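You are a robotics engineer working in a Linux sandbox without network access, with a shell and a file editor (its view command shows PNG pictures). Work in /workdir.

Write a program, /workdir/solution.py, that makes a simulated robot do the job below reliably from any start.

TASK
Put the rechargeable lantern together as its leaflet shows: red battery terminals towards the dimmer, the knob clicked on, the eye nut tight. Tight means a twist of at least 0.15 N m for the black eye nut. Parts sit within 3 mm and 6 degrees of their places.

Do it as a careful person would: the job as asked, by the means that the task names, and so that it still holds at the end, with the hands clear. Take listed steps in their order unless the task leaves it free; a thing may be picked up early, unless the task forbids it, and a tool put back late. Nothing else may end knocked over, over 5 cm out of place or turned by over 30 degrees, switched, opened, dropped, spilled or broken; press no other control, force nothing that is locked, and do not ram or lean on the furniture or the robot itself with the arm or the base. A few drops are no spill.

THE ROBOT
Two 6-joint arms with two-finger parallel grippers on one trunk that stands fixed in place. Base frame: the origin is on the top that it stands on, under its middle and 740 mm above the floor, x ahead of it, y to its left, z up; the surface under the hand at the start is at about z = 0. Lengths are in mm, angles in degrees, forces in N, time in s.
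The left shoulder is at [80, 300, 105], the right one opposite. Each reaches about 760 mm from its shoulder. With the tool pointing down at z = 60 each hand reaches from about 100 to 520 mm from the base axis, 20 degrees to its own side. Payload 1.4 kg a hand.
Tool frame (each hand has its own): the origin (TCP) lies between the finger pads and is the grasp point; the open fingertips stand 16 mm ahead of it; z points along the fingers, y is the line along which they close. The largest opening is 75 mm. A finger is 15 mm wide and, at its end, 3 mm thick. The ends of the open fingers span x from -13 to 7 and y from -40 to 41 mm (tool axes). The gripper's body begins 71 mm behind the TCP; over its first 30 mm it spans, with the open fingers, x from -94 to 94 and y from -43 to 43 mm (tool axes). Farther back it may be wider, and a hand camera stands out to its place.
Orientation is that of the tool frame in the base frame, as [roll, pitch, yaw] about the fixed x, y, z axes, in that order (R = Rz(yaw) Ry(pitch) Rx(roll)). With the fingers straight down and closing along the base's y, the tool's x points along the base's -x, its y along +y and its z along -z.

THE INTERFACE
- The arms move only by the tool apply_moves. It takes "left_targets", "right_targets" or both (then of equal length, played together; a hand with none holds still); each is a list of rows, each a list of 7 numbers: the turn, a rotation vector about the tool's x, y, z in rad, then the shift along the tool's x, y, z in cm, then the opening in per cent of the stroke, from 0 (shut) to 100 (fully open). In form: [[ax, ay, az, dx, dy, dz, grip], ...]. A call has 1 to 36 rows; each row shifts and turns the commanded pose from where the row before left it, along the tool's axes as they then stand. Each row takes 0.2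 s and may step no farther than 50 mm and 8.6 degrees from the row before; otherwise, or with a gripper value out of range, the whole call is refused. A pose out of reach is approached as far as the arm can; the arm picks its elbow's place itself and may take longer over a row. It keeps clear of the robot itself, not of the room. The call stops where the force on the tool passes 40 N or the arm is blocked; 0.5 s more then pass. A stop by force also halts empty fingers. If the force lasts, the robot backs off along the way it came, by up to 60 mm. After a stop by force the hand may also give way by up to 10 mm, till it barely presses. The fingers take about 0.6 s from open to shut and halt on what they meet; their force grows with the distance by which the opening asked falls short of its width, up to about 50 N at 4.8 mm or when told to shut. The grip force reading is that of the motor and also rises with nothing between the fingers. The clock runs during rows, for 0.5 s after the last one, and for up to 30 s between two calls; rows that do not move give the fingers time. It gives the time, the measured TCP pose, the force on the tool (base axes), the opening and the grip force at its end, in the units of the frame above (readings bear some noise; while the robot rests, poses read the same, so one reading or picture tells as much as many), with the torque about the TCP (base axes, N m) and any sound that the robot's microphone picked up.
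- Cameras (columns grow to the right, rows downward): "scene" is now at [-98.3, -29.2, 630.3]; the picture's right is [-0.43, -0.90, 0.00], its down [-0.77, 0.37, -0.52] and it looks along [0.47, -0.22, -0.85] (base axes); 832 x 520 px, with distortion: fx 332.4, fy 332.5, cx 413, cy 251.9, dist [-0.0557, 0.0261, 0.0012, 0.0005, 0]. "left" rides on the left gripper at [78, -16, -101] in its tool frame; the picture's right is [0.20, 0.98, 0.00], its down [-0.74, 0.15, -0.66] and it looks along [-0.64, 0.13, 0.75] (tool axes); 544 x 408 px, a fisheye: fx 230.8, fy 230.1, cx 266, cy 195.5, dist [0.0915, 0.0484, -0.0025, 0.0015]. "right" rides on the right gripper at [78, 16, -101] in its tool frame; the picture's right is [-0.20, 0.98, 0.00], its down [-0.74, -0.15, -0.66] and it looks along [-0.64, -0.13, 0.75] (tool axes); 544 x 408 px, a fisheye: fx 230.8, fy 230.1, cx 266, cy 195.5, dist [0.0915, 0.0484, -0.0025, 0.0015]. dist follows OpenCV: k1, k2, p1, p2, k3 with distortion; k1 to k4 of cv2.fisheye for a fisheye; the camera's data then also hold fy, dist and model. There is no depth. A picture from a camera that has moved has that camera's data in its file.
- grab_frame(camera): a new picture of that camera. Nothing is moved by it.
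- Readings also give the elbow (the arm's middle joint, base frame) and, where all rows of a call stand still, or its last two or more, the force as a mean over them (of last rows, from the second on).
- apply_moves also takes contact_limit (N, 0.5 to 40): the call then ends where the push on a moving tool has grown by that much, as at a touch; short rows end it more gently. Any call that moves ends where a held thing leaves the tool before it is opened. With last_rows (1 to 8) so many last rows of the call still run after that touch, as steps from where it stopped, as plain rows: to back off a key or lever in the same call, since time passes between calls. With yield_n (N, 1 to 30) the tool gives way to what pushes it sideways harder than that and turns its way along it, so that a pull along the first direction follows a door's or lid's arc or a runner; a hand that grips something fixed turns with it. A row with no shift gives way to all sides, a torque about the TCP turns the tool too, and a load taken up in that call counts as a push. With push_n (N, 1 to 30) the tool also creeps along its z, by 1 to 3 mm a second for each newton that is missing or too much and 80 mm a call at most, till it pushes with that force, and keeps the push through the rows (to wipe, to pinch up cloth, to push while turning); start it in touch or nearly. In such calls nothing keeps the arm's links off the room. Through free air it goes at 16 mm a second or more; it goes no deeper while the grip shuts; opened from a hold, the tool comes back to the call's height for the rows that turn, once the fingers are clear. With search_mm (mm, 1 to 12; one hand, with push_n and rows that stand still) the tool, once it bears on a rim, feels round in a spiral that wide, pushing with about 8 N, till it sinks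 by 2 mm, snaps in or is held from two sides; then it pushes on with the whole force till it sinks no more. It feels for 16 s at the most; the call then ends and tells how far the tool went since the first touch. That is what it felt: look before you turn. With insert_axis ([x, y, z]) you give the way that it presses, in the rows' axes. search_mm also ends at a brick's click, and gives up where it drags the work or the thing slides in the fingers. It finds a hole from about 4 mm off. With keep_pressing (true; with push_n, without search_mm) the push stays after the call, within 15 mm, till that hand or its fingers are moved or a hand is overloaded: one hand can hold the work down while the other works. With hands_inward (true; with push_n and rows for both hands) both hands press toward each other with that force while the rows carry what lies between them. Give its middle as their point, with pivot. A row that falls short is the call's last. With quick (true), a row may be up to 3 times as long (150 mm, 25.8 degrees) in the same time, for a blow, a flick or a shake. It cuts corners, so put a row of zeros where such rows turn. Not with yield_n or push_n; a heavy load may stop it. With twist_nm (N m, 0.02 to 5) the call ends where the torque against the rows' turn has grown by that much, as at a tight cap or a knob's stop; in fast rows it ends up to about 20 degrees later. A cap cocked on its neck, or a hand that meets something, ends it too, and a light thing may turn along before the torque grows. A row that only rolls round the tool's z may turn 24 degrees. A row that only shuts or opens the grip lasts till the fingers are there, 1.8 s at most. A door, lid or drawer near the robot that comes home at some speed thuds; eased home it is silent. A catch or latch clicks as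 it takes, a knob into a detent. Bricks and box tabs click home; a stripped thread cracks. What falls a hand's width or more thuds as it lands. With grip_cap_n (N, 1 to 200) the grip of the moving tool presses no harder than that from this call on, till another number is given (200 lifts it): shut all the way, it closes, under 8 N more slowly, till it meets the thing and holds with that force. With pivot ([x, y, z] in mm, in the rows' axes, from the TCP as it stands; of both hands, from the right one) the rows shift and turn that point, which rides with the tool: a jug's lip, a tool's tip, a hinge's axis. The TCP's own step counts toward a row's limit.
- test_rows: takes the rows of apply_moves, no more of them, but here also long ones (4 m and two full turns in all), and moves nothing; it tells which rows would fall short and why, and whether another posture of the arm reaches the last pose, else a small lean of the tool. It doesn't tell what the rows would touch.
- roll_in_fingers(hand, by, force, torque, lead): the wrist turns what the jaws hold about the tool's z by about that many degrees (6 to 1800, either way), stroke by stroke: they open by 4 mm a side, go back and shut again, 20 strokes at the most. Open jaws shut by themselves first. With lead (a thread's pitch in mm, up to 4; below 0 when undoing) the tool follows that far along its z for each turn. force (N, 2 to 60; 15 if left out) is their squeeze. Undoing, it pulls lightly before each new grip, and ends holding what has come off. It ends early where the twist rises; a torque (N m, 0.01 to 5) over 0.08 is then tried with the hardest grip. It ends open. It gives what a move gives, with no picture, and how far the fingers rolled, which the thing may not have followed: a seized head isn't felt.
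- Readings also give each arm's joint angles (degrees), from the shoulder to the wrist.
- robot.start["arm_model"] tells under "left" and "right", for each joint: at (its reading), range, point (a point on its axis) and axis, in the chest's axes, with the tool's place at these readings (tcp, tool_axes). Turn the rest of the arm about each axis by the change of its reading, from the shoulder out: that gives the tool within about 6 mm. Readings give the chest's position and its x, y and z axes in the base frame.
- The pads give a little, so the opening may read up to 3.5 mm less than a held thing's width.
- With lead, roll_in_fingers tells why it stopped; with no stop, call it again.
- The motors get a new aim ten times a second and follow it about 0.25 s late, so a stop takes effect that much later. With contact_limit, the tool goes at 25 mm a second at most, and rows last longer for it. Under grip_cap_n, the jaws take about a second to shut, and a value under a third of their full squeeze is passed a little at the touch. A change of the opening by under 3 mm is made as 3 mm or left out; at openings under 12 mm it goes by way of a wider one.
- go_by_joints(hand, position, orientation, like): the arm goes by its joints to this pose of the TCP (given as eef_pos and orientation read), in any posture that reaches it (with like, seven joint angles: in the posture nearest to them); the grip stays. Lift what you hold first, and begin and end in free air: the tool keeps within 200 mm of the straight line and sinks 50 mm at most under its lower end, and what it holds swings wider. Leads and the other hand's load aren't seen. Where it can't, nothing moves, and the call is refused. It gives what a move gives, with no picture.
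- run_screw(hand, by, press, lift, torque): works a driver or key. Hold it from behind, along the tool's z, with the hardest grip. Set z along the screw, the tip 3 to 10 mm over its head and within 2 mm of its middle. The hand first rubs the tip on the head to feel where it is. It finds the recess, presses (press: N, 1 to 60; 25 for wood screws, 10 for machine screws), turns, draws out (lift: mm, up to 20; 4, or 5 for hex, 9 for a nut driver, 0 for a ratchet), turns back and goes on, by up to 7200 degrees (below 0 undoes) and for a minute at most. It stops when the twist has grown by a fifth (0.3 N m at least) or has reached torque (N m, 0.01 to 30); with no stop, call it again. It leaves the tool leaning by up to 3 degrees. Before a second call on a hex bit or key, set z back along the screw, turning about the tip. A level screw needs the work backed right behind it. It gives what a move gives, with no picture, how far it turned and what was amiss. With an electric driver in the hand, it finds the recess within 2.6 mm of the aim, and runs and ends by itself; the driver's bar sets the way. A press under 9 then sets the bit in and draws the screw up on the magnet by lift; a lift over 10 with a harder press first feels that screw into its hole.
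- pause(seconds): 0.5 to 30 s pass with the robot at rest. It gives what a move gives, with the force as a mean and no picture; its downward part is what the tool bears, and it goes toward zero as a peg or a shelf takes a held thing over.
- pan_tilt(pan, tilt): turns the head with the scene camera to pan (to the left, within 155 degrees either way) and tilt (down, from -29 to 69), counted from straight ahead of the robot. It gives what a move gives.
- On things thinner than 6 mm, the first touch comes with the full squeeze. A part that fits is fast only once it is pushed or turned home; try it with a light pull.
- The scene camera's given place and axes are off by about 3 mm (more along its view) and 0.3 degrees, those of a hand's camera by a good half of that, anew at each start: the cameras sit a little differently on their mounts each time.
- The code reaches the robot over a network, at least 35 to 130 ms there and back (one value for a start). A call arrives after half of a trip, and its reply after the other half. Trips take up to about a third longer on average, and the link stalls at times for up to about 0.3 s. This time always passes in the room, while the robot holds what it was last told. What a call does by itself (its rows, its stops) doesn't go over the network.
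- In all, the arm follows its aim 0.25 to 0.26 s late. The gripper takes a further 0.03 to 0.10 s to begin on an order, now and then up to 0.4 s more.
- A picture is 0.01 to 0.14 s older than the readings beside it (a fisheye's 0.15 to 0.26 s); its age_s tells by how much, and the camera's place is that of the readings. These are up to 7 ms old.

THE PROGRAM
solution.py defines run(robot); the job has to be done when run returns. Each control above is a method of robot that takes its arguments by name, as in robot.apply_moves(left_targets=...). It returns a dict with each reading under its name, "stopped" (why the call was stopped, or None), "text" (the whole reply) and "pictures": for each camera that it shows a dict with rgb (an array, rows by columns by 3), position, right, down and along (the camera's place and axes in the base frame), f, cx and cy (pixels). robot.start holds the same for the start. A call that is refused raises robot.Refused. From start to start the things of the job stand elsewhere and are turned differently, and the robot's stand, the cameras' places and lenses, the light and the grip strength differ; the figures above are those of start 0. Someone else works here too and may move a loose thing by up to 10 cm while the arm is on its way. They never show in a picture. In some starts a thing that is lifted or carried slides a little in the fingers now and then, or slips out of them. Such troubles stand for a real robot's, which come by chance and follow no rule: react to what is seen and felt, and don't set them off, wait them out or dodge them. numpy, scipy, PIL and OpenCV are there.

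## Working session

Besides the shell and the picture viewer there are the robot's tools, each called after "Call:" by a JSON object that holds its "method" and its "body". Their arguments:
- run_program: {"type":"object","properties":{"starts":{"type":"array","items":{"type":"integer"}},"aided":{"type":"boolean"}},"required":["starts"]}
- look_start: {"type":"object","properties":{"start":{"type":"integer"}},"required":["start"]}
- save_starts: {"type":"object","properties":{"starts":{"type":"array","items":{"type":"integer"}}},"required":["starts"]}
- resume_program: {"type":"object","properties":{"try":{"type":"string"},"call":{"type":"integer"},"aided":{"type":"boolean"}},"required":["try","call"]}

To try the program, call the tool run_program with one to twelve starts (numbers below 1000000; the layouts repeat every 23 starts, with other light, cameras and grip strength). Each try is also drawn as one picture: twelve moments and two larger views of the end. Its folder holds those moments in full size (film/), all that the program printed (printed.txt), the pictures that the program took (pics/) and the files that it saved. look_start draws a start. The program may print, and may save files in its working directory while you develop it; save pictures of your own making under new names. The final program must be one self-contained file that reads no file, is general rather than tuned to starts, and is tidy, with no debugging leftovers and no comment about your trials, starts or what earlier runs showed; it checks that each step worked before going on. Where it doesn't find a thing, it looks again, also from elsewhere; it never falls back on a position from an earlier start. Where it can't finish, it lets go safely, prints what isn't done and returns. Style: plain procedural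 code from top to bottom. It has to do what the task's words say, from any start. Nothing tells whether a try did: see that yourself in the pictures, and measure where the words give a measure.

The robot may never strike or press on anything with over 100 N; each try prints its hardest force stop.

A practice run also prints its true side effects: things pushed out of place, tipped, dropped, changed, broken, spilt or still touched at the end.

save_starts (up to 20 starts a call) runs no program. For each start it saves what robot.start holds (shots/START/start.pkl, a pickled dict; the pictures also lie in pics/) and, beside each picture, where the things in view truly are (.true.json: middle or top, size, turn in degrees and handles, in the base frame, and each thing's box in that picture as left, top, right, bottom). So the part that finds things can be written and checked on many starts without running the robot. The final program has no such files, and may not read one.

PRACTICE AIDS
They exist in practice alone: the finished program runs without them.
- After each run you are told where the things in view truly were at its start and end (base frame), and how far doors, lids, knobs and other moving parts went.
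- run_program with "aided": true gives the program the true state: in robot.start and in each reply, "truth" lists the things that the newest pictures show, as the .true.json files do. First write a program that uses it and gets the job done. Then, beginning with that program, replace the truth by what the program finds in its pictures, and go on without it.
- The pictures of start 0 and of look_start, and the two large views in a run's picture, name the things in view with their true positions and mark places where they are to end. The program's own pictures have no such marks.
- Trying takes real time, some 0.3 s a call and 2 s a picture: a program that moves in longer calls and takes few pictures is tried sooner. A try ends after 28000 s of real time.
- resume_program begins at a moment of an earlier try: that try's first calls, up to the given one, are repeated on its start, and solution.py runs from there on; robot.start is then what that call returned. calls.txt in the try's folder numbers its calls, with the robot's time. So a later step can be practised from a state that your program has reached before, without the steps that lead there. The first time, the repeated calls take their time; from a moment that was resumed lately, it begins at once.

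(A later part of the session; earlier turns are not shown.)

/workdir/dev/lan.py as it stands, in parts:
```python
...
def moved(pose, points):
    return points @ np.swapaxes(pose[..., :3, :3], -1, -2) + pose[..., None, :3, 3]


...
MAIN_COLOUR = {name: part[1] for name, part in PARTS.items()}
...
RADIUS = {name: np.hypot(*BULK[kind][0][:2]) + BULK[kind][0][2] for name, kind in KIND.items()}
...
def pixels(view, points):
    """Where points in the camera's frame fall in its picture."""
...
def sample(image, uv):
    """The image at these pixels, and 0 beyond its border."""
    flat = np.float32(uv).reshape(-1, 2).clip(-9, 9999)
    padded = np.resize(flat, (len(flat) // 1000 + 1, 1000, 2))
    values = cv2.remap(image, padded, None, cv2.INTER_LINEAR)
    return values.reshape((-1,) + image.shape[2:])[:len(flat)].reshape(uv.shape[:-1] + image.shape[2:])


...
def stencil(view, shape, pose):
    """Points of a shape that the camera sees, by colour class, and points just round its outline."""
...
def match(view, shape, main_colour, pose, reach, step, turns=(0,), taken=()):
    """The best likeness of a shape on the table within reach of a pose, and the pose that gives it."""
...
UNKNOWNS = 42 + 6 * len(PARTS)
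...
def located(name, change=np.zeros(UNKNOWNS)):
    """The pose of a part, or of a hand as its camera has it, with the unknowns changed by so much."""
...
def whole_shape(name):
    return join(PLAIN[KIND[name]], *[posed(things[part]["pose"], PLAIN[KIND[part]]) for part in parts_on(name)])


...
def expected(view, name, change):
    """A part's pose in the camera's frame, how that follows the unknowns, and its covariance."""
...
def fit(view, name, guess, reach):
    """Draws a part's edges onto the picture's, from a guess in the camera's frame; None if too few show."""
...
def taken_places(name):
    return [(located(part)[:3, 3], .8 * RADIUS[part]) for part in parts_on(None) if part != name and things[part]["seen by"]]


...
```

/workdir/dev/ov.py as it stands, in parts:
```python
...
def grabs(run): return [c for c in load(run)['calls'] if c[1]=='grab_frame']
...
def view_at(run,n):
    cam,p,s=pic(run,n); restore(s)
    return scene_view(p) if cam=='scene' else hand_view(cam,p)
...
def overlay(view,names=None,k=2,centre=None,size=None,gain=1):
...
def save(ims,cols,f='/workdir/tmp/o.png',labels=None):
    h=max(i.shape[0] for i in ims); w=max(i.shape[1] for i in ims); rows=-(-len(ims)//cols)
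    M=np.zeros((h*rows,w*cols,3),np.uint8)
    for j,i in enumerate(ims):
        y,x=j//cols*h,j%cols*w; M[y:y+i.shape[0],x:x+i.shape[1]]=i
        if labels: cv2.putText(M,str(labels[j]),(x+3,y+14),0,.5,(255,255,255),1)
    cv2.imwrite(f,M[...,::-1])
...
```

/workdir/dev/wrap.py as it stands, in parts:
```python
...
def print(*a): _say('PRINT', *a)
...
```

```bash
cd /workdir/dev && cat src/60_plan.py; cat ov.py
```

```text
# ---------------------------------------------------------------- planning

YAWS = np.arange(0, 360, 10)
TILTS = np.arange(-60, 41, 5)
PAD = np.array([2., 0, 10])
# The ways to hold each kind: height of the fingertips, shift along y, width, the tool's yaws (None for any), a rating.
GRIPS = {
    "base": [(118, 0, 5.8, None, 0)],
    "battery": [(17, 0, 22, (90, 270), 0), (17, 10, 22, (90, 270), -4), (17, -10, 22, (90, 270), -4), (21, 0, 50, (0, 180), -2)],
    "dimmer": [(17, 0, 16, (0, 180), 0), (17, 0, 30, (90, 270), 0), (26.5, 0, 13.5, None, -24)],
    "deck": [(25, 0, 27, None, 0)],
    "knob": [(3.5, 0, 16.8, None, 0)],
    "reflector": [(.6, 0, 44, None, 0)],
    "column": [(42, 0, 23.4, None, 0)],
    "globe": [(64, 0, 50, None, 0)],
    "hood": [(17.5, 0, 28, None, 0)],
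    "nut": [(2.5, 0, 28, None, 0)]}
# The turns of a part that leave it the same.
SYMMETRY = {kind: YAWS for kind in GRIPS} | {"base": [0], "battery": [0], "dimmer": [0, 180], "deck": [0]}
# How far above its seat a part begins its way down, and where the fingers may let go.
LEAD_IN = {name: ROD_TOP + 5 - seat[Z, 3] for name, seat in SEAT.items()}
LEAD_IN.update({"first battery": 45, "second battery": 45, "dimmer": 45, "knob": 28, "nut": 25})
LET_GO = {name: 0 for name in PARTS} | {"reflector": 8.5}
# The heights at which a kind can be held from any side, and how far it may lean when let go and still come to stand.
WAISTS = {"battery": (10, 17, 25), "dimmer": (12, 19), "knob": (5, 10), "column": (16, 32, 48), "globe": (22, 42, 62), "nut": (7, 10)}
MOST_LEAN = {"battery": 12, "dimmer": 8, "knob": 20, "column": 3, "globe": 5, "nut": 25}
TABLE_LIFTS = (0, 14, 32, 55)
NUT_STROKE = 120
BEST, EASY = 38, 20  # the ratings of a move in the open, and of one that leaves some room to spare


@functools.cache
def grips_of(kind):
    """The tool's poses in a part's frame, by way, tilt and yaw; the width of each way; and a rating."""
    tool = pointing_down(YAWS, TILTS[:, None])
    drop = -(moved(tool, np.array([(-3, 0, 16), (7.5, 0, 16)]) - PAD)[..., Z]).min(-1)
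    poses = np.array([shift(0, along, tips + drop) @ tool @ shift(*-PAD) for tips, along, *_ in GRIPS[kind]])
    allowed = np.array([np.where(np.isin(YAWS, YAWS if yaws is None else yaws), rating, -np.inf) for *_, yaws, rating in GRIPS[kind]])
    slant = .12 * abs(TILTS + 5) + 8 * ramp(abs(TILTS), 30, 60)
    return poses, [way[2] for way in GRIPS[kind]], allowed[:, None] - slant[:, None]


def wide_gap(width):
    return min(75, width + 13)


def raised(tools, heights):
    """These poses of the tool so much higher up; for the first bit it moves along the faces of its fingers."""
    heights, across = np.asarray(heights, float), tools[..., :3, Y]
    aside = -np.minimum(heights, 25) * across[..., Z] / (1 - across[..., Z] ** 2).clip(.4)
    return shift(aside * across[..., X], aside * across[..., Y], heights) @ tools


def reach_error(hand, places, ideal):
    return abs(norm(places[..., :2] - shoulder(hand)[:2], axis=-1) - ideal)


def overreach(hand, places):
    """How far these places are beyond where an arm is stiff enough, and how far on the other arm's side."""
    return (reach_error(hand, places, 0) - 420).clip(0) + (SIDE[hand] * places[..., Y] - 30).clip(0)


def rate_path(hand, tools, lifts, gap, solids, own=(), slack=0):
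    """How well the arm can lower the tool to each of these poses; -inf where it cannot."""
    joints = arm_joints(hand, raised(tools[..., None, :, :], lifts))
    spare = joint_room(joints - offsets(hand)).min(-1)
    rating = np.full(spare.shape, -np.inf)
    able = (spare > 3 - slack) & (abs(np.diff(joints, axis=-2)).max((-1, -2)) < 50)
    if able.any():
        near, low = (value.min(-1) for value in clearance(hand, joints[able], gap, solids, idle=PARKED))
        inner = nearness(hand, joints[able], gap, own).min(-1) if own else 9
        value = 1.5 * np.minimum(near, 14) + np.minimum(spare[able], 9) + 2 * np.minimum(inner, 4)
        rating[able] = np.where((near > 3 - slack) & (low > -1.5 - slack) & (inner > -.8 - slack), value, -np.inf)
    return rating - .1 * overreach(hand, tools[..., :3, 3])


def rate_on_table(hand, name, pose, tools, width):
    """The rating of picking a part up from a pose, or of setting it down there."""
    solids = obstacles(name, *parts_on(name))
    return rate_path(hand, pose @ tools, TABLE_LIFTS, wide_gap(width), solids, part_solids(name, pose))


def rate_seating(hand, name, base, tools, width, slack=0):
    """The rating of lowering a part into its seat."""
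    before = list(PARTS)[:list(PARTS).index(name)]
    own = [piece for part in before for piece in part_solids(part, base @ SEAT[part])]
    lifts = np.linspace(LET_GO[name], LEAD_IN[name], 2 + int(LEAD_IN[name] / 28))
    solids = obstacles(name, *before, *parts_on("base")) + part_solids("base", base)[-1:]
    solids += part_solids("knob", base @ SEAT["knob"]) * ("knob" in before)
    turns, gap = ((0, NUT_STROKE / 2, -NUT_STROKE / 2), width + 9) if name == "nut" else ((0,), width + 5)
    seats = base @ SEAT[name] @ turn(Z, turns)
    return np.min([rate_path(hand, seat @ tools, lifts, gap, solids, own, slack) for seat in seats], 0)


def table_ratings(hand, name, pose):
    poses, widths, _ = grips_of(KIND[name])
    return np.array([rate_on_table(hand, name, pose, tools, width) for tools, width in zip(poses, widths)])


def seat_ratings(hand, name, base, slack=0):
    """The rating of each grip for seating a part, in the best of the turns that leave it the same."""
    poses, widths, rating = grips_of(KIND[name])
    seating = np.full(rating.shape, -np.inf)
    for way, width in enumerate(widths):
        allowed = np.isfinite(rating[way])
        seating[way][allowed] = rate_seating(hand, name, base, poses[way][allowed], width, slack)
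    return rating + np.max([np.roll(seating, degrees // 10, -1) for degrees in SYMMETRY[KIND[name]]], 0)


def free_spots(name, centre, margin):
    """Places on the table with room for a part, the roomiest and nearest to centre first."""
    places = grid(np.arange(0, 620, 20.), np.arange(-760, 760, 20.), [5])
    space = distance(places, ROBOT_SOLIDS + obstacles(name, *parts_on(name))) - RADIUS[name]
    rating = np.minimum(space, 2.5 * margin) - .25 * centre(places)
    rating[(space < margin) | (table_margin(places) < RADIUS[name] + 40)] = -np.inf
    spots = []
    for index in np.argsort(-rating)[:np.isfinite(rating).sum()]:
        if len(spots) < 10 and all(norm(places[index, :2] - spot[:2, 3]) > 50 for spot in spots):
            spots.append(shift(*places[index, :2]))
    return spots


def best_grip(name, ratings):
    """The best rating, and its grip as the tool's pose in the part's frame and the row of GRIPS."""
    index = np.unravel_index(ratings.argmax(), ratings.shape)
    return ratings[index], (grips_of(KIND[name])[0][index], GRIPS[KIND[name]][index[0]])


def ways_to(name, picks, spot):
    """For each turn of a part at a spot, the best (rating, hand, grip) that brings it there from its pick."""
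    ways = [(-np.inf, None, None)] * len(YAWS)
    for hand, pick in picks.items():
        if np.isfinite(pick).any():
            put = table_ratings(hand, name, spot)
            for step in range(len(YAWS)):
                rating, grip = best_grip(name, pick + np.roll(put, -step, -1))
                ways[step] = max(ways[step], (rating, hand, grip), key=lambda way: way[0])
    return ways


def pick_ratings(name):
    return {hand: table_ratings(hand, name, located(name)) + grips_of(KIND[name])[2] for hand in HANDS}


def best_seating(name):
    return max(seat_ratings(hand, name, located("base")).max() for hand in HANDS)


def plan_part(name, relay_cost):
    """The next move of a part as (hand, grip, goal): into its seat if goal is None, else to a handier spot."""
    picks, plans, slack = pick_ratings(name), [], 2 * (best_seating(name) < EASY / 2)
    seats = {hand: seat_ratings(hand, name, located("base"), slack) for hand in HANDS}
    first, last = (max(HANDS, key=lambda hand: ratings[hand].max()) for ratings in (picks, seats))
    if not np.isfinite(seats[last].max()):
        raise Trouble(f"no hand can reach the seat of the {name}")
    for hand in HANDS:
        rating, grip = best_grip(name, picks[hand] - grips_of(KIND[name])[2].clip(-99) + seats[hand])
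        plans.append((rating - 6 * (not arms[hand]["calibrated"]), hand, grip, None))

    def remoteness(places):
        return reach_error(last, places, 320) + overreach(first, places) + .25 * norm(places - located(name)[:3, 3], axis=1)

    for spot in free_spots(name, remoteness, 22):
        if max(plan[0] for plan in plans) > seats[last].max() + BEST - relay_cost - 8 * (len(plans) > 2):
            break
        onward = table_ratings(last, name, spot)
        for step, (rating, hand, grip) in enumerate(ways_to(name, picks, spot)):
            second = (np.roll(onward, -step, -1) + seats[last]).max()
            plans.append((second + min(0, rating - 62) - relay_cost, hand, grip, spot @ turn(Z, YAWS[step])))
    rating, *plan = max(plans, key=lambda plan: plan[0])
    return plan if np.isfinite(rating) else plan_righting(name)


def plan_landing(hand, name, tools, gap, ratings, slack=0):
    """The best (rating, tool, goal) for setting down a part held in one of these ways: upright, or else on its side."""
    leans = np.r_[np.linspace(-1, 1, 7) * (MOST_LEAN[KIND[name]] + 2 * slack), -90, 90] if KIND[name] in WAISTS else np.zeros(1)
    lies = grounded(name, twist(leans[:, None, None] * np.c_[np.zeros((len(tools), 3)), tools[:, :3, Y]]) @ shift(z=-HEIGHT[name] / 2))
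    ratings = np.where(lowest(hand, lies @ tools, gap) > -1.5 - slack, ratings - 2 * abs(leans)[:, None], -np.inf)
    lean, way = np.unravel_index(np.argsort(-ratings, axis=None)[:min(150, np.isfinite(ratings).sum())], ratings.shape)
    here, best = located(name)[:3, 3], (-np.inf, None, None)
    spots = free_spots(name, lambda places: reach_error(hand, places, 340) + .25 * norm(places - here, axis=1), 18 + HEIGHT[name] / 3)
    for spot in spots[:6] if len(way) else ():
        goals = spot @ turn(Z, YAWS[:, None]) @ lies[lean, way]
        # What lies with its top towards the shoulder is the easiest to stand up next.
        inward = goals[..., :2, Z] @ (shoulder(hand) - spot[:3, 3])[:2] / 25
        total = ratings[lean, way] + inward + rate_path(hand, goals @ tools[way], TABLE_LIFTS, gap, obstacles(name), slack=slack)
        yaw, choice = np.unravel_index(total.argmax(), total.shape)
        best = max(best, (total.max(), tools[way[choice]], goals[yaw, choice]), key=lambda landing: landing[0])
    return best


def plan_rest(hand, name):
    """A free place and turn in which a hand can set down what it holds."""
    goal = plan_landing(hand, name, inv(held_pose(hand, name))[None], arms[hand]["gap"] + 7, 0, 2.5)[2]
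    if goal is None:
        raise Trouble(f"there is no room to set the {name} down")
    return goal


def grips_from_above(name):
    """For each way to hold a part, all the tool's poses in its frame that come from above as it lies now."""
    poses, _, rating = grips_of(KIND[name])
    for way, upright, allowed in zip(GRIPS[KIND[name]], poses, np.isfinite(rating)):
        _, along, width, yaws, _ = way
        heights = WAISTS.get(KIND[name], []) if yaws or name not in BOXY else []
        height, yaw, tilt = grid(heights, yaws or YAWS, np.arange(-180, 180, 5)).T
        tools = np.r_[upright[allowed], shift(0, along, height) @ pointing_down(yaw, tilt) @ shift(*-PAD)]
        up = (located(name) @ tools)[:, Z]
        yield way, tools[(up[:, Z] < -.45) & (abs(up[:, Y]) < .75)]


def way_out(name):
    """How far a part has to be lifted before it can be carried off."""
    on_rod = name in fallen and norm((middle(name) - middle("base"))[:2]) < 10
    return max(TABLE_LIFTS[-1], on_rod * (ROD_TOP + 8 - (located(name) - grounded(name, located(name)))[Z, 3]))


def plan_righting(name):
    """The move (hand, grip, goal) that stands a fallen part up on the table, or turns it over on its way there."""
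    foreign = obstacles(*PARTS)
    own, lifts = obstacles(name)[len(foreign):], np.linspace(0, 1, 5) ** 1.5 * way_out(name)
    plans = []
    for slack, narrower in ((0, 0), (1, 5), (2.5, 8)):
        for hand in HANDS:
            for way, tools in grips_from_above(name):
                gap, poses = wide_gap(way[2]), located(name) @ tools
                ratings = rate_path(hand, poses, lifts, gap - narrower, foreign, own, slack) + way[4] - 25 * abs(poses[:, Z, Y])
                able = np.argsort(-ratings)[:min(250, np.isfinite(ratings).sum())]
                if len(able):
                    rating, tool, goal = plan_landing(hand, name, tools[able], gap, ratings[able])
                    plans.append((rating - 20 * (not arms[hand]["calibrated"]), hand, (tool, way), goal))
        if any(np.isfinite(plan[0]) for plan in plans):
            return max(plans, key=lambda plan: plan[0])[1:]
    raise Trouble(f"the {name} cannot be gripped where it has fallen")


def workability(base):
    """How well the hardest of the parts still to come can be seated on a base at this pose."""
    hand, worst = min(HANDS, key=lambda hand: reach_error(hand, base[:3, 3], 320)), np.inf
    for name in ("deck", "nut", "reflector", "column", "knob", "dimmer", "first battery", "second battery"):
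        if name not in parts_on("base") and worst > -np.inf:
            worst = min(worst, seat_ratings(hand, name, base).max())
    return worst


def plan_base():
    """The move (hand, grip, goal) that brings the base to where all seats are in easy reach, or None if it is there."""
    here = located("base")
    best, plan = workability(here) + 7, None
    if best > EASY:
        return None
    picks = pick_ratings("base")

    def remoteness(places):
        return np.min([reach_error(hand, places, 320) + 90 * (not arms[hand]["calibrated"]) for hand in HANDS], 0) \
            + .2 * norm(places - here[:3, 3], axis=1)

    for spot in free_spots("base", remoteness, 15):
        ways = ways_to("base", picks, spot)
        steps = [step for step in np.argsort(abs((YAWS - heading(here) + 180) % 360 - 180)) if ways[step][0] > 40]
        for step in steps[:9:4]:
            rating = workability(spot @ turn(Z, YAWS[step]))
            if rating > best:
                best, plan = rating, (*ways[step][1:], spot @ turn(Z, YAWS[step]))
        if best > EASY:
            break
    return plan


def joint_path(knots, step):
    lengths = np.r_[0, np.cumsum(abs(np.diff(knots, axis=0) * [1, 1, .8, .5, .5, .4]).max(1) + 1e-6)]
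    along = np.linspace(0, lengths[-1], 2 + int(lengths[-1] / step))
    return np.array([np.interp(along, lengths, column) for column in np.transpose(knots)]).T


def held_pose(hand, name):
    return inv(true_tool(hand)) @ located(name)


def route(hand, goal):
    """The knots of a way in joint space that keeps hand and load high, clear of things and about level."""
    start, gap, held = true_joints(hand), arms[hand]["gap"], parts_on(hand)
    load = load_balls(held[0], held_pose(hand, held[0])) if held else NO_LOAD
    upright = inv(true_tool(hand))[:3, Z]
    solids = obstacles()
    least = np.minimum(np.minimum(*clearance(hand, np.array([start, goal]), gap, solids, load)) - 1, 8)

    def costs(choices, step):
        paths = [joint_path(np.array([start, *vias, goal]), step) for vias in choices]
        joints = np.concatenate(paths)
        near, low = clearance(hand, joints, gap, solids, load)
        need = np.minimum(8, np.minimum(*[end + .7 * abs(joints - at).max(1) for end, at in zip(least, (start, goal))]))
        lean = np.degrees(np.arccos((tool_pose(hand, joints)[:, Z, :3] @ upright).clip(-1, 1))) * bool(held)
        cost = 1 + 6 * ramp(near, 45, 0) ** 2 + 1.5 * ramp(low, 110, 20) + (lean / (10 if "base" in held else 25)) ** 2
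        cost += 300 * (joint_room(joints - offsets(hand)) < -2)
        cost += 300 * (np.minimum(near, low) < need) * (1 + (need - np.minimum(near, low)) / 20)
        pieces = np.split(cost, np.cumsum([len(path) for path in paths])[:-1])
        lengths = [norm(np.diff(path, axis=0), axis=1).sum() for path in paths]
        return np.array([(piece.mean() * length, piece.max()) for piece, length in zip(pieces, lengths)])

    straight = np.array([.7 * start + .3 * goal, .3 * start + .7 * goal])
    if costs([straight], .7)[0, 1] < (300 if abs(goal - start).max() < 12 else 2.5):
        return np.array([start, goal])
    lifted = [np.array([start, goal]) + [0, -a, -b, c, 0, 0] for a, b, c in grid([0, 12, 30], [0, 15], [0, 20])]
    for step, spread, rounds in ((3, 12, 4), (1.5, 30, 8), (1.5, 60, 12)):
        choices = np.array([straight] + lifted)
        for attempt in range(rounds):
            choices = choices.clip(JOINT_LOW + 2 + offsets(hand), JOINT_HIGH - 2 + offsets(hand))
            best = choices[costs(choices, step)[:, 0].argmin()]
            choices = best + dice.normal(size=(16, 2, 6)) * np.linspace(0, spread * (1 - attempt / rounds), 16)[:, None, None]
        if costs([best], .7)[0, 1] < 300:
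            return np.array([start, *best, goal])
    arms[hand]["barred"].append(goal)
    raise Trouble(f"no free way for the {hand} hand")


def viewpoints(hand, target, avoid, slant):
    """Postures from which the hand's camera looks down on a place, the best first."""
    yaw, tilt, away = grid(np.arange(0, 360, 15), [-55, -40, -25, -12, 0, 12, 25], [80, 120, 170]).T
    joints = arm_joints(hand, shift(*target) @ pointing_down(yaw, tilt) @ shift(-12, 0, -away))
    able = joint_room(joints - offsets(hand)) > 4
    if not able.any():
        return []
    joints, tilt, away = joints[able], tilt[able], away[able]
    near = np.minimum(*clearance(hand, joints, arms[hand]["gap"], obstacles()))
    rating = np.minimum(near, 50) - .5 * abs(tilt - slant) - .1 * away - .12 * abs(joints - true_joints(hand)).max(1)
    for earlier in avoid:
        rating -= 40 * ramp(norm(joints - earlier, axis=1), 110, 0)
    order = np.argsort(-rating)
    return list(joints[order[near[order] > (16 if arms[hand]["calibrated"] else 32)]])
from util import *
import sys,copy,os,gzip
STATE=('arms','things','room','table_shades','mistakes','covariance')
def restore(s):
    s=copy.deepcopy(s)
    if 'covariance' in s and len(s['covariance'])<UNKNOWNS:
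        keep=np.r_[0:18,21:39,42:UNKNOWNS]; C=np.zeros((UNKNOWNS,UNKNOWNS)); C[np.ix_(keep,keep)]=s['covariance']; s['covariance']=C
        for a in s['arms'].values(): a['errors']=np.r_[a['errors'],0,0,0]; a['command']=a['joints']
    for k in s:
        g=getattr(L,k)
        if isinstance(g,(dict,set)): g.clear(); g.update(s[k])
        else: g[:]=s[k]
    for a in arms.values(): a.setdefault('barred',[]); a.setdefault('in step',True); a.setdefault('trail',a['joints'])
    for t in things.values(): t.setdefault('seen by',HANDS if 'seen' in t else ())
    for k in ('fixed','clutter'):
        if k in room: room[k]=[p if len(p)==10 else solid(p[0],p[1],p[7],*p[2:7],p[8]) for p in room[k]]
_c={}
def rdir(run):
    if '_' in str(run) and '/' not in str(run): a,b=run.split('_'); return f'/workdir/runs/{int(a):03d}_start{b}'
    return run if '/' in str(run) else sorted(glob.glob(f'/workdir/runs/{int(run):03d}_*'))[0]
def load(run):
    d=rdir(run)
    if d not in _c: _c[d]=pickle.load(open(d+'/dev.pkl','rb') if os.path.exists(d+'/dev.pkl') else gzip.open(d+'/dev.pkl.gz'))
    return _c[d]
def grabs(run): return [c for c in load(run)['calls'] if c[1]=='grab_frame']
def pic(run,n):
    g=grabs(run); k=[c[0] for c in g].index(n); c=g[k]; cam=c[2]['camera']
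    fs=sorted((f for f in glob.glob(rdir(run)+'/pics/*.png') if not os.path.basename(f).startswith('000')),key=lambda f:int(os.path.basename(f).split('_')[0]))
    f=fs[k+len(fs)-len(g)]; assert cam in f,(f,cam,len(fs),len(g))
    return cam,{**c[3]['pic'],'rgb':cv2.imread(f)[...,::-1].copy()},c[3]['state']
def view_at(run,n):
    cam,p,s=pic(run,n); restore(s)
    return scene_view(p) if cam=='scene' else hand_view(cam,p)
def edges(im,view,name,k,col=(255,255,0),local=None):
    local=inv(view['pose'])@located(name) if local is None else local
    try: pts=outline(view,shape_of(name),local,neighbours(view,name))[0]
    except Exception as e: return
    for u,v in (pixels(view,moved(local,pts))+.5)*k: cv2.circle(im,(int(u),int(v)),0 if k<3 else 1,col,-1)
def overlay(view,names=None,k=2,centre=None,size=None,gain=1):
    im=cv2.resize(np.uint8((view['rgb']*float(gain)).clip(0,255)),None,fx=k,fy=k,interpolation=cv2.INTER_CUBIC)
    for n in (things if names is None else names):
        c=moved(inv(view['pose']),middle(n)[None])[0]
        if c[2]>0: edges(im,view,n,k,(0,255,255) if things[n]['on'] in HANDS else (255,255,0))
    if centre is not None:
        u,v=pixels(view,moved(inv(view['pose']),middle(centre)[None]))[0]*k
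        im=cv2.getRectSubPix(im,(size*k,size*k),(float(int(u)),float(int(v))))
    return im
def save(ims,cols,f='/workdir/tmp/o.png',labels=None):
    h=max(i.shape[0] for i in ims); w=max(i.shape[1] for i in ims); rows=-(-len(ims)//cols)
    M=np.zeros((h*rows,w*cols,3),np.uint8)
    for j,i in enumerate(ims):
        y,x=j//cols*h,j%cols*w; M[y:y+i.shape[0],x:x+i.shape[1]]=i
        if labels: cv2.putText(M,str(labels[j]),(x+3,y+14),0,.5,(255,255,255),1)
    cv2.imwrite(f,M[...,::-1])
def diag(view,name,k=4,size=120,gain=1.2,refit=5,local=None,centre=None):
    local=inv(view['pose'])@located(name) if local is None else local; r=None
    if refit:
        r=fit(view,name,local,refit); local=r['local'] if r else local
    im=cv2.resize(np.uint8((view['rgb']*float(gain)).clip(0,255)),None,fx=k,fy=k,interpolation=cv2.INTER_CUBIC)
    pts,out,sides,rim=outline(view,shape_of(name),local,neighbours(view,name))
    if len(pts):
        uv=pixels(view,moved(local,pts)); off,sure=find_edges(view,uv,out,sides,2)
        for p,o,f,s,sd in zip(uv,out,off,sure,sides.T):
            plain=COLOUR[sd[0]]!=COLOUR[sd[1]]
            col=(0,0,255) if s<(.25 if plain else .08) else (255,0,255) if abs(f)>1 else (0,255,0) if plain else (0,255,255)
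            a=(p+.5)*k; b=(p+o*f*(s>.05)+.5)*k
            cv2.line(im,tuple(np.int32(a).tolist()),tuple(np.int32(b).tolist()),col,1); cv2.circle(im,tuple(np.int32(a).tolist()),1,col,-1)
    c=np.array([[0,0,HEIGHT[name]/2]]) if centre is None else np.array([centre])
    u,v=pixels(view,moved(local,c))[0]*k
    im=cv2.getRectSubPix(im,(size*k,size*k),(float(int(u)),float(int(v))))
    cv2.putText(im,f"{name} q{r['quality']:.2f} s{r['surprise']:.0f}" if r else name,(60,14),0,.5,(255,255,0),1)
    return im
if __name__=='__main__':
    # ov.py run centre|- size k n...
    run,centre,size,k=sys.argv[1],sys.argv[2].replace('_',' '),int(sys.argv[3]),int(sys.argv[4]); ns=[int(x) for x in sys.argv[5:]]
    gain=float(os.environ.get('GAIN',1))
    ims=[overlay(view_at(run,n),[] if os.environ.get('RAW') else None,k,None if centre=='-' else centre,size,gain) for n in ns]
    save(ims,max(1,min(len(ims),1500//ims[0].shape[1])),labels=ns)
```

```bash
cd /workdir/dev && cat src/70_motion.py; SKIP=XXX W=220 ./lg 32_189 540 580
```

```text
# ---------------------------------------------------------------- moving the arms

STIFFNESS = np.array([80., 80, 80, 10, 10, 10])  # N m per radian
FRICTION = np.array([.4, .64, .5, .38, .42, .35])  # degrees by which a joint trails its command

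link = {"heard": ""}  # the robot, its last reply, and the sounds since they were last asked for


def read_pose(reply, hand):
    pose = shift(*reply[hand + "_eef_pos"])
    pose[:3, :3] = Rotation.from_euler("xyz", reply[hand + "_orientation"], degrees=True).as_matrix()
    return pose


def connect(robot):
    link.update(robot=robot, reply=robot.start)
    for hand in HANDS:
        tool, gap = read_pose(robot.start, hand), robot.start[hand + "_finger_gap"]
        joints = read_joints(hand, tool)
        arms[hand].update({"joints": joints, "trail": joints, "command": joints, "gap": gap, "opening": min(100, gap / .75),
                           "lead": np.array([-FRICTION, FRICTION]), "calibrated": False, "in step": True, "barred": [],
                           "mount": inv(tool) @ camera_pose(robot.start["pictures"][hand])})
        doubt(hand, np.r_[np.repeat([0, POSTURE_SPREAD], 6), CAMERA_SPREAD, FOOTING_SPREAD, FOOTING_SPREAD, 0])
        doubt_offsets(hand)
        align_camera(hand, robot.start["pictures"][hand])


def ask(control, **arguments):
    try:
        return getattr(link["robot"], control)(**arguments)
    except link["robot"].Refused as refusal:
        raise Trouble(f"the robot refused {control}: {refusal}")


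def call(control, **arguments):
    reply = link["reply"] = ask(control, **arguments)
    for hand in HANDS:
        note_joints(hand, read_pose(reply, hand))
        arms[hand]["gap"] = reply[hand + "_finger_gap"]
    link["heard"] += str(reply.get("heard") or "")
    return reply


def picture(camera):
    return ask("grab_frame", camera=camera)["pictures"][camera]


def rows_through(hand, joints):
    poses = tool_pose(hand, joints)
    steps = untwist(inv(poses[:-1]) @ poses[1:])
    rows = np.c_[np.radians(steps[:, 3:]), steps[:, :3] / 10, np.full(len(steps), arms[hand]["opening"])]
    return {hand + "_targets": rows.tolist()}


def falls_short(hand, joints, reply):
    """Whether the robot says that a row is out of its reach; the first such posture is barred from now on."""
    row = re.search(r"(?:out of reach|would fall short).*?row (\d+)", reply["text"])
    if row:
        arms[hand]["barred"].append(joints[int(row[1])] + offsets(hand))
    return bool(row)


def passable(hand, path):
    """Asks the robot whether the arm can go through these true joint angles."""
    joints = path[np.int32(np.linspace(0, len(path) - 1, 36))] - offsets(hand)
    joints = np.r_[[arms[hand]["command"]], joints.clip(JOINT_LOW + .2, JOINT_HIGH - .2)]
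    return not falls_short(hand, joints, ask("test_rows", **rows_through(hand, joints)))


def play(hand, joints, **options):
    """Commands these joint angles row by row; returns whether the robot went through them all."""
    arm, path = arms[hand], [arms[hand]["command"]]
    for after in np.clip(joints, JOINT_LOW + .2, JOINT_HIGH - .2):
        step = untwist(inv(tool_pose(hand, path[-1])) @ tool_pose(hand, after))
        pieces = 1 + int(max(norm(step[:3]) / 40, norm(step[3:]) / 7))
        path += list(np.linspace(path[-1], after, pieces + 1)[1:])
    for first in range(0, len(path) - 1, 36):
        chunk = np.array(path[first:first + 37])
        for row in chunk:
            arm["trail"] = np.clip(arm["trail"], row - arm["lead"][1] - .4, row - arm["lead"][0] + .4)
        reply = call("apply_moves", **rows_through(hand, chunk), **options)
        if falls_short(hand, chunk, reply) or reply["stopped"]:
            for side in HANDS:
                lead = 0 if reply["stopped"] else arms[side]["lead"].mean(0)
                arms[side].update({"command": read_joints(side, read_pose(reply, side)) + lead, "in step": False})
            if not reply["stopped"]:
                fall_in(hand)
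            elif "left the tool" not in reply["stopped"]:
                arm["barred"].append(true_joints(hand))
            return False
        arm["command"] = chunk[-1]
    return True


def fall_in(hand):
    """Tells the robot outright which pose an arm is to hold, since a call that ended early leaves that unsure."""
    pose = shift(*-footing(hand)) @ tool_pose(hand, arms[hand]["command"])
    angles = Rotation.from_matrix(pose[:3, :3]).as_euler("xyz", degrees=True)
    with contextlib.suppress(Trouble):
        reply = call("go_by_joints", hand=hand, position=pose[:3, 3].tolist(), orientation=angles.tolist(),
                     like=link["reply"][hand + "_joint angles"])
        arms[hand]["in step"] = not reply["stopped"]


def set_gap(hand, gap, **options):
    arms[hand]["opening"] = float(np.clip(gap / .75, 0, 100))
    play(hand, [arms[hand]["command"]] * (7 if options else 2), **options)


def follow(hand, path, free=True):
    """Takes the arm through true joint angles, leading each joint by its friction, which free moves measure."""
    arm, commands = arms[hand], []
    start = at = arm["joints"]
    lead, way = arm["command"] - at, np.zeros(6)
    for goal in np.array(path) - offsets(hand):
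        moving = abs(goal - at) > .025
        way, at = np.where(moving, np.sign(goal - at), way), np.where(moving, goal, at)
        lead = np.where(way == 0, lead, np.where(way > 0, arm["lead"][1], arm["lead"][0]))
        commands.append(at + lead)
    if not play(hand, commands + commands[-1:]):
        raise Trouble(f"the {hand} hand was stopped: {link['reply']['stopped'] or 'out of reach'}")
    if free:
        arm["in step"] &= abs(at - arm["joints"]).max() < 2.5
        missed = ((at - arm["joints"]) * abs(way)).clip(-1, 1)
        shared = np.where(abs(at - start) > 3, 1, .35)
        arm["lead"] += missed * [np.where(way < 0, .9, shared), np.where(way > 0, .9, shared)]
        width = np.clip(arm["lead"][1] - arm["lead"][0], FRICTION, 4 * FRICTION)
        arm["lead"] = arm["lead"].mean(0).clip(-2.5, 2.5) + np.array([-width, width]) / 2


def eased(count):
    share = np.arange(1, count + 1) / count
    return share * share * (3 - 2 * share)


def travel(hand, goal, descent=0):
    """Takes the arm to a posture from which the tool can then go straight down by so much."""
    onward = arm_joints(hand, shift(z=np.linspace(0, -descent, 2 + int(descent / 3))) @ tool_pose(hand, goal))
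    if not arms[hand]["in step"]:
        fall_in(hand)
    for _ in range(3):
        path = joint_path(route(hand, goal), .25)
        if passable(hand, np.r_[path[::4], onward]):
            rows = 4 + len(path) // (13 if parts_on(hand) else 17)
            return follow(hand, path[np.int32(np.round(eased(rows) * (len(path) - 1)))])
        if abs(onward - arms[hand]["barred"][-1]).max(1).min() < 2:
            break
    raise Trouble(f"the {hand} arm would meet the robot")


def line_to(hand, start, goal, step=6):
    """The joint angles along a straight line of the tool."""
    way = untwist(inv(start) @ goal)
    shares = eased(1 + int(1.5 * max(norm(way[:3]), 3 * norm(way[3:])) / step))
    joints = arm_joints(hand, start @ twist(shares[:, None] * way))
    if joint_room(joints - offsets(hand)).min() < -1.5:
        raise Trouble(f"the {hand} hand cannot reach that far")
    return joints


def glide(hand, goal, step=9, free=True):
    follow(hand, line_to(hand, true_tool(hand), goal, step), free)


def reachable(hand, path):
    """As much of a path as the arm can follow."""
    return path[:np.append(joint_room(path - offsets(hand)) > -1.5, False).argmin()]


def lift(hand, height, free=True):
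    """Takes the hand straight up by so much, or as far as it reaches."""
    path = reachable(hand, arm_joints(hand, shift(z=height * eased(1 + int(height / 6))) @ true_tool(hand)))
    if len(path):
        follow(hand, path, free)


def settle(hand, goal, within, point=(0, 0, 10)):
    """Brings a point of the tool to within so much of where it has to be."""
    for moves in range(4):
        error = untwist(inv(goal @ shift(*point)) @ true_tool(hand) @ shift(*point))
        if norm(error[:3]) < within and norm(error[3:]) < .25 + within / 2:
            return
        if moves > 1 and norm(error[:3]) > 8 or moves and "leant on" in link["reply"]["text"]:
            arms[hand]["barred"].append(true_joints(hand))
            raise Trouble(f"something is in the {hand} hand's way")
        glide(hand, goal)


def strain(hand, joints, newtons):
    """How far the commands must run ahead of these postures for the pads to press straight down."""
    heights = (tool_pose(hand, joints[..., None, :] + np.r_[np.zeros((1, 6)), 1e-3 * np.eye(6)]) @ shift(*PAD))[..., Z, 3]
    return -newtons * np.degrees(np.degrees(heights[..., 1:] - heights[..., :1])) / STIFFNESS


def press_along(hand, path, newtons, **options):
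    """Takes the arm through true joint angles while it presses down; returns whether it went all the way."""
    way, lead = (np.gradient(path, axis=0) / .1).clip(-1, 1), arms[hand]["lead"]
    commands = path - offsets(hand) + lead.mean(0) + way * (lead[1] - lead[0]) / 2 + strain(hand, path, newtons)
    return play(hand, commands, **options)


def relax(hand):
    play(hand, np.linspace(arms[hand]["command"], arms[hand]["joints"] + arms[hand]["lead"].mean(0), 4)[1:])
[ 540] travel(right,[28, 24, 92, 30, 83, -10],55) miss [-0.03 -0.11 -0.75 0.76 -0.21 0.16]
[ 540] look(right,reflector)
[ 541] sight(right,reflector) -> True m0.84 q0.93 s1 <464.8,-67.6,0.0,0>
[ 541] -> True 
[ 543] settle(right,<461.6,-70.3,43.0,-140>,2) err [-0.23 1.09 -1.6 ] [-0.29 -0.19 0.02]
[ 543] look(right,reflector)
[ 544] sight(right,reflector) -> False m0.24 <464.8,-67.6,0.0,0>
[ 544] sight(right,reflector){'far': True} -> False m0.49 q0.44 s0 <464.8,-67.6,0.0,0>
[ 544] sight(right,column) -> True m0.79 q0.68 s1 <391.5,-125.7,0.3,1>
[ 544] -> False 
[ 544] -> False 
[ 544] -> False 
[ 544] place_part(reflector)
[ 544] locate(reflector)
[ 544] park(left)
[ 544] examine(right,reflector)
[ 546] travel(right,[30, 28, 80, 47, 90, 0]) miss [ 0.09 -0. 0.5 -0.3 -0.22 -0.04]
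[ 546] look(right,reflector)
[ 547] sight(right,reflector) -> True m0.76 q0.92 s0 <464.8,-67.6,0.0,0>
[ 547] sight(right,globe) -> True m0.67 q0.66 s5 <507.1,-218.2,-0.4,1>
[ 547] sight(right,column) -> True m0.76 q0.87 s7 <391.5,-125.7,0.3,1>
[ 547] -> True 
[ 547] -> True errors [ 0.92 0.36 -0.34 -2.6 1.53 -0.77] [ -0. 3. -1.7 -0.2 -0.1 0.2 -11.1 -4. 0. ]
[ 547] plan_part(reflector,10)
[ 547] -> (right,(<-3.1,-2.6,18.0,-140>,(0.6,0,44,None,0)),<360.0,-220.0,0.0,0>) tilt -35/0
[ 547] park(left)
[ 547] pick(right,reflector,(<-3.1,-2.6,18.0,-140>,(0.6,0,44,None,0)))
[ 548] set_gap(right,57.0) gap 56.6 force 0.1
[ 550] travel(right,[28, 24, 92, 30, 83, -10],55) miss [-0.2 0.04 -0.72 0.91 0.13 0.23]
[ 550] look(right,reflector)
[ 551] sight(right,reflector) -> True m0.89 q0.94 s1 <464.8,-67.6,0.0,0>
[ 551] -> True 
[ 552] settle(right,<461.6,-70.3,43.0,-140>,2) err [-0.59 -0.17 -0.6 ] [ 0.06 0.01 -0.09]
[ 552] look(right,reflector)
[ 553] sight(right,reflector) -> False m0.23 <464.8,-67.6,0.0,0>
[ 553] sight(right,reflector){'far': True} -> False m0.46 q0.41 s0 <464.8,-67.6,0.0,0>
[ 553] sight(right,column) -> False m0.66 q0.35 s12 <391.5,-125.7,0.3,1>
[ 553] -> False 
[ 553] -> False 
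[ 553] -> False 
[ 553] place_part(reflector)
[ 553] locate(reflector)
[ 553] park(left)
[ 553] examine(right,reflector)
[ 555] travel(right,[30, 28, 80, 47, 90, 0]) miss [-0.06 0.55 -0.37 -0.4 -0.34 -0.24]
[ 555] look(right,reflector)
[ 556] sight(right,reflector) -> True m0.78 q0.89 s0 <464.8,-67.6,0.0,0>
[ 556] sight(right,globe) -> True m0.78 q0.68 s4 <507.2,-218.2,-0.4,1>
[ 556] sight(right,column) -> True m0.91 q0.92 s8 <391.5,-125.7,0.4,1>
[ 556] -> True 
[ 556] -> True errors [ 0.92 0.36 -0.34 -2.61 1.54 -0.78] [ -0. 3. -1.7 -0.2 -0.1 0.2 -11.1 -4. 0. ]
[ 556] plan_part(reflector,10)
[ 556] -> (right,(<-3.1,-2.6,18.0,-140>,(0.6,0,44,None,0)),<360.0,-220.0,0.0,0>) tilt -35/0
[ 556] park(left)
[ 556] pick(right,reflector,(<-3.1,-2.6,18.0,-140>,(0.6,0,44,None,0)))
[ 557] set_gap(right,57.0) gap 56.6 force 0.1
[ 559] travel(right,[28, 24, 92, 30, 83, -10],55) miss [ 0.14 -0. -0.08 0.4 0.45 0.55]
[ 559] look(right,reflector)
[ 560] sight(right,reflector) -> True m0.71 q0.93 s1 <464.8,-67.6,0.0,0>
[ 560] -> True 
[ 561] settle(right,<461.6,-70.3,43.0,-140>,2) err [-1.14 -0.27 1.58] [-0.08 -0.1 -0.02]
[ 561] look(right,reflector)
[ 562] sight(right,reflector) -> False m0.23 <464.8,-67.6,0.0,0>
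[ 562] sight(right,reflector){'far': True} -> False m0.50 q0.45 s0 <464.8,-67.6,0.0,0>
[ 562] sight(right,column) -> False m0.71 q0.43 s10 <391.5,-125.7,0.4,1>
[ 562] -> False 
[ 562] -> False 
[ 562] -> False 
[ 562] place_part(reflector)
[ 562] locate(reflector)
[ 562] park(left)
[ 562] examine(right,reflector)
[ 564] travel(right,[30, 28, 80, 47, 90, 0]) miss [-0.02 0.1 -0.09 -0.28 -0.29 -0.39]
[ 564] look(right,reflector)
[ 565] sight(right,reflector) -> True m0.74 q0.92 s0 <464.8,-67.7,0.0,0>
[ 565] sight(right,globe) -> True m0.70 q0.73 s4 <507.3,-218.2,-0.4,1>
[ 565] sight(right,column) -> True m0.91 q0.85 s8 <391.5,-125.7,0.4,1>
[ 565] -> True 
[ 565] -> True errors [ 0.92 0.36 -0.34 -2.61 1.55 -0.78] [ -0. 3. -1.7 -0.1 -0.1 0.2 -11.1 -4. 0. ]
[ 565] plan_part(reflector,10)
[ 565] -> (right,(<-3.1,-2.6,18.0,-140>,(0.6,0,44,None,0)),<360.0,-220.0,0.0,0>) tilt -35/0
[ 565] park(left)
[ 565] pick(right,reflector,(<-3.1,-2.6,18.0,-140>,(0.6,0,44,None,0)))
[ 566] set_gap(right,57.0) gap 56.6 force 0.1
[ 568] travel(right,[28, 24, 92, 30, 83, -10],55) miss [-0.07 -0.28 0.37 -0.11 0.06 0.37]
[ 568] look(right,reflector)
[ 569] sight(right,reflector) -> True m0.79 q0.91 s1 <464.8,-67.6,0.0,0>
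[ 569] -> True 
[ 570] settle(right,<461.6,-70.3,43.0,-140>,2) err [ 0.23 -0.6 0.17] [-0.06 0.26 0.09]
[ 570] look(right,reflector)
[ 571] sight(right,reflector) -> False m0.26 <464.8,-67.6,0.0,0>
[ 571] sight(right,reflector){'far': True} -> False m0.48 q0.40 s0 <464.8,-67.6,0.0,0>
[ 571] sight(right,column) -> True m0.72 q0.74 s2 <391.5,-125.7,0.4,1>
[ 571] -> False 
[ 571] -> False 
[ 571] -> False 
[ 571] place_part(reflector)
[ 571] locate(reflector)
[ 571] park(left)
[ 571] examine(right,reflector)
[ 573] travel(right,[30, 28, 80, 47, 90, 0]) miss [-0.02 -0.19 0.86 -1.09 0.16 0.12]
[ 573] look(right,reflector)
[ 574] sight(right,reflector) -> True m0.76 q0.91 s0 <464.8,-67.7,0.0,0>
[ 574] sight(right,globe) -> True m0.68 q0.66 s4 <507.3,-218.3,-0.4,1>
[ 574] sight(right,column) -> True m0.85 q0.76 s8 <391.5,-125.7,0.4,1>
[ 574] -> True 
[ 574] -> True errors [ 0.92 0.36 -0.34 -2.61 1.56 -0.79] [ -0. 3. -1.7 -0.1 -0.1 0.2 -11.1 -3.9 0. ]
[ 574] plan_part(reflector,10)
[ 574] -> (right,(<-3.1,-2.6,18.0,-140>,(0.6,0,44,None,0)),<360.0,-220.0,0.0,0>) tilt -35/0
[ 574] park(left)
[ 574] pick(right,reflector,(<-3.1,-2.6,18.0,-140>,(0.6,0,44,None,0)))
[ 575] set_gap(right,57.0) gap 56.6 force 0.2
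[ 577] travel(right,[28, 24, 92, 30, 83, -10],55) miss [ 0.11 0.18 -0.58 0.72 0.11 -0.25]
[ 577] look(right,reflector)
[ 578] sight(right,reflector) -> True m0.86 q0.91 s0 <464.8,-67.7,0.0,0>
[ 578] -> True 
[ 579] settle(right,<461.6,-70.3,43.0,-140>,2) err [ 0.06 0.73 -0.93] [-0.12 0.08 -0.41]
[ 579] look(right,reflector)
[ 580] sight(right,reflector) -> False m0.27 <464.8,-67.7,0.0,0>
[ 580] sight(right,reflector){'far': True} -> False m0.44 q0.41 s0 <464.8,-67.7,0.0,0>
[ 580] sight(right,column) -> False m0.66 q0.28 s5 <391.5,-125.7,0.4,1>
[ 580] -> False 
[ 580] -> False 
[ 580] -> False 
[ 580] place_part(reflector)
[ 580] locate(reflector)
[ 580] park(left)
[ 580] examine(right,reflector)
```

```bash
cd /workdir/dev && cat > e3.py <<'EOF'
from ov import *
ns=[c[0] for c in grabs('32_189') if 548<c[0]<575]
print(ns)
ims=[]
for n in ns[-4:]:
    v=view_at('32_189',n)
    name='reflector'
    local,_,spread=expected(v,name,np.zeros(UNKNOWNS))
    reach=4+3*np.sqrt(np.trace(spread[:3,:3])); step=max(1.5,min(RADIUS[name]/5,reach/3),reach/28)
    sc,pose=match(v,whole_shape(name),MAIN_COLOUR[name],located(name),reach,step,(0,),taken_places(name))
    r=fit(v,name,local,6)
    g=stencil(v,whole_shape(name),located(name))
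    info={}
    for c,p in g.items():
        uv=pixels(v,moved(inv(v['pose']),p)); cl=sample(v['clear'],uv)
        info[c]=(len(p),round(float(cl.mean()),2), round(float((sample(v[c if c!='around' else 'table'],uv)*cl).sum()/(cl.sum()+1e-9)),2))
    print(n,sc,r and (r['quality'],r['surprise']),info)
    ims.append(overlay(v,None,1))
save(ims,2,labels=ns[-4:])
EOF
python3 e3.py
```

```text
[551, 553, 556, 560, 562, 565, 569, 571, 574]
565 0.7421145439147949 (np.float64(0.918918918918919), np.float64(0.29117180072687165)) {np.str_('around'): (286, 1.0, 0.78), np.str_('steel'): (256, 1.0, 0.96)}
569 0.7896438241004944 (np.float64(0.9103448275862069), np.float64(0.7743392491185673)) {np.str_('around'): (269, 1.0, 0.65), np.str_('steel'): (246, 1.0, 0.96)}
571 0.2648409307003021 (np.float64(0.6779661016949152), np.float64(0.21870946275466907)) {np.str_('around'): (241, 1.0, 0.28), np.str_('steel'): (241, 1.0, 0.97)}
574 0.7595712542533875 (np.float64(0.900709219858156), np.float64(0.14222415599369564)) {np.str_('around'): (285, 1.0, 0.79), np.str_('steel'): (254, 1.0, 0.96)}
```

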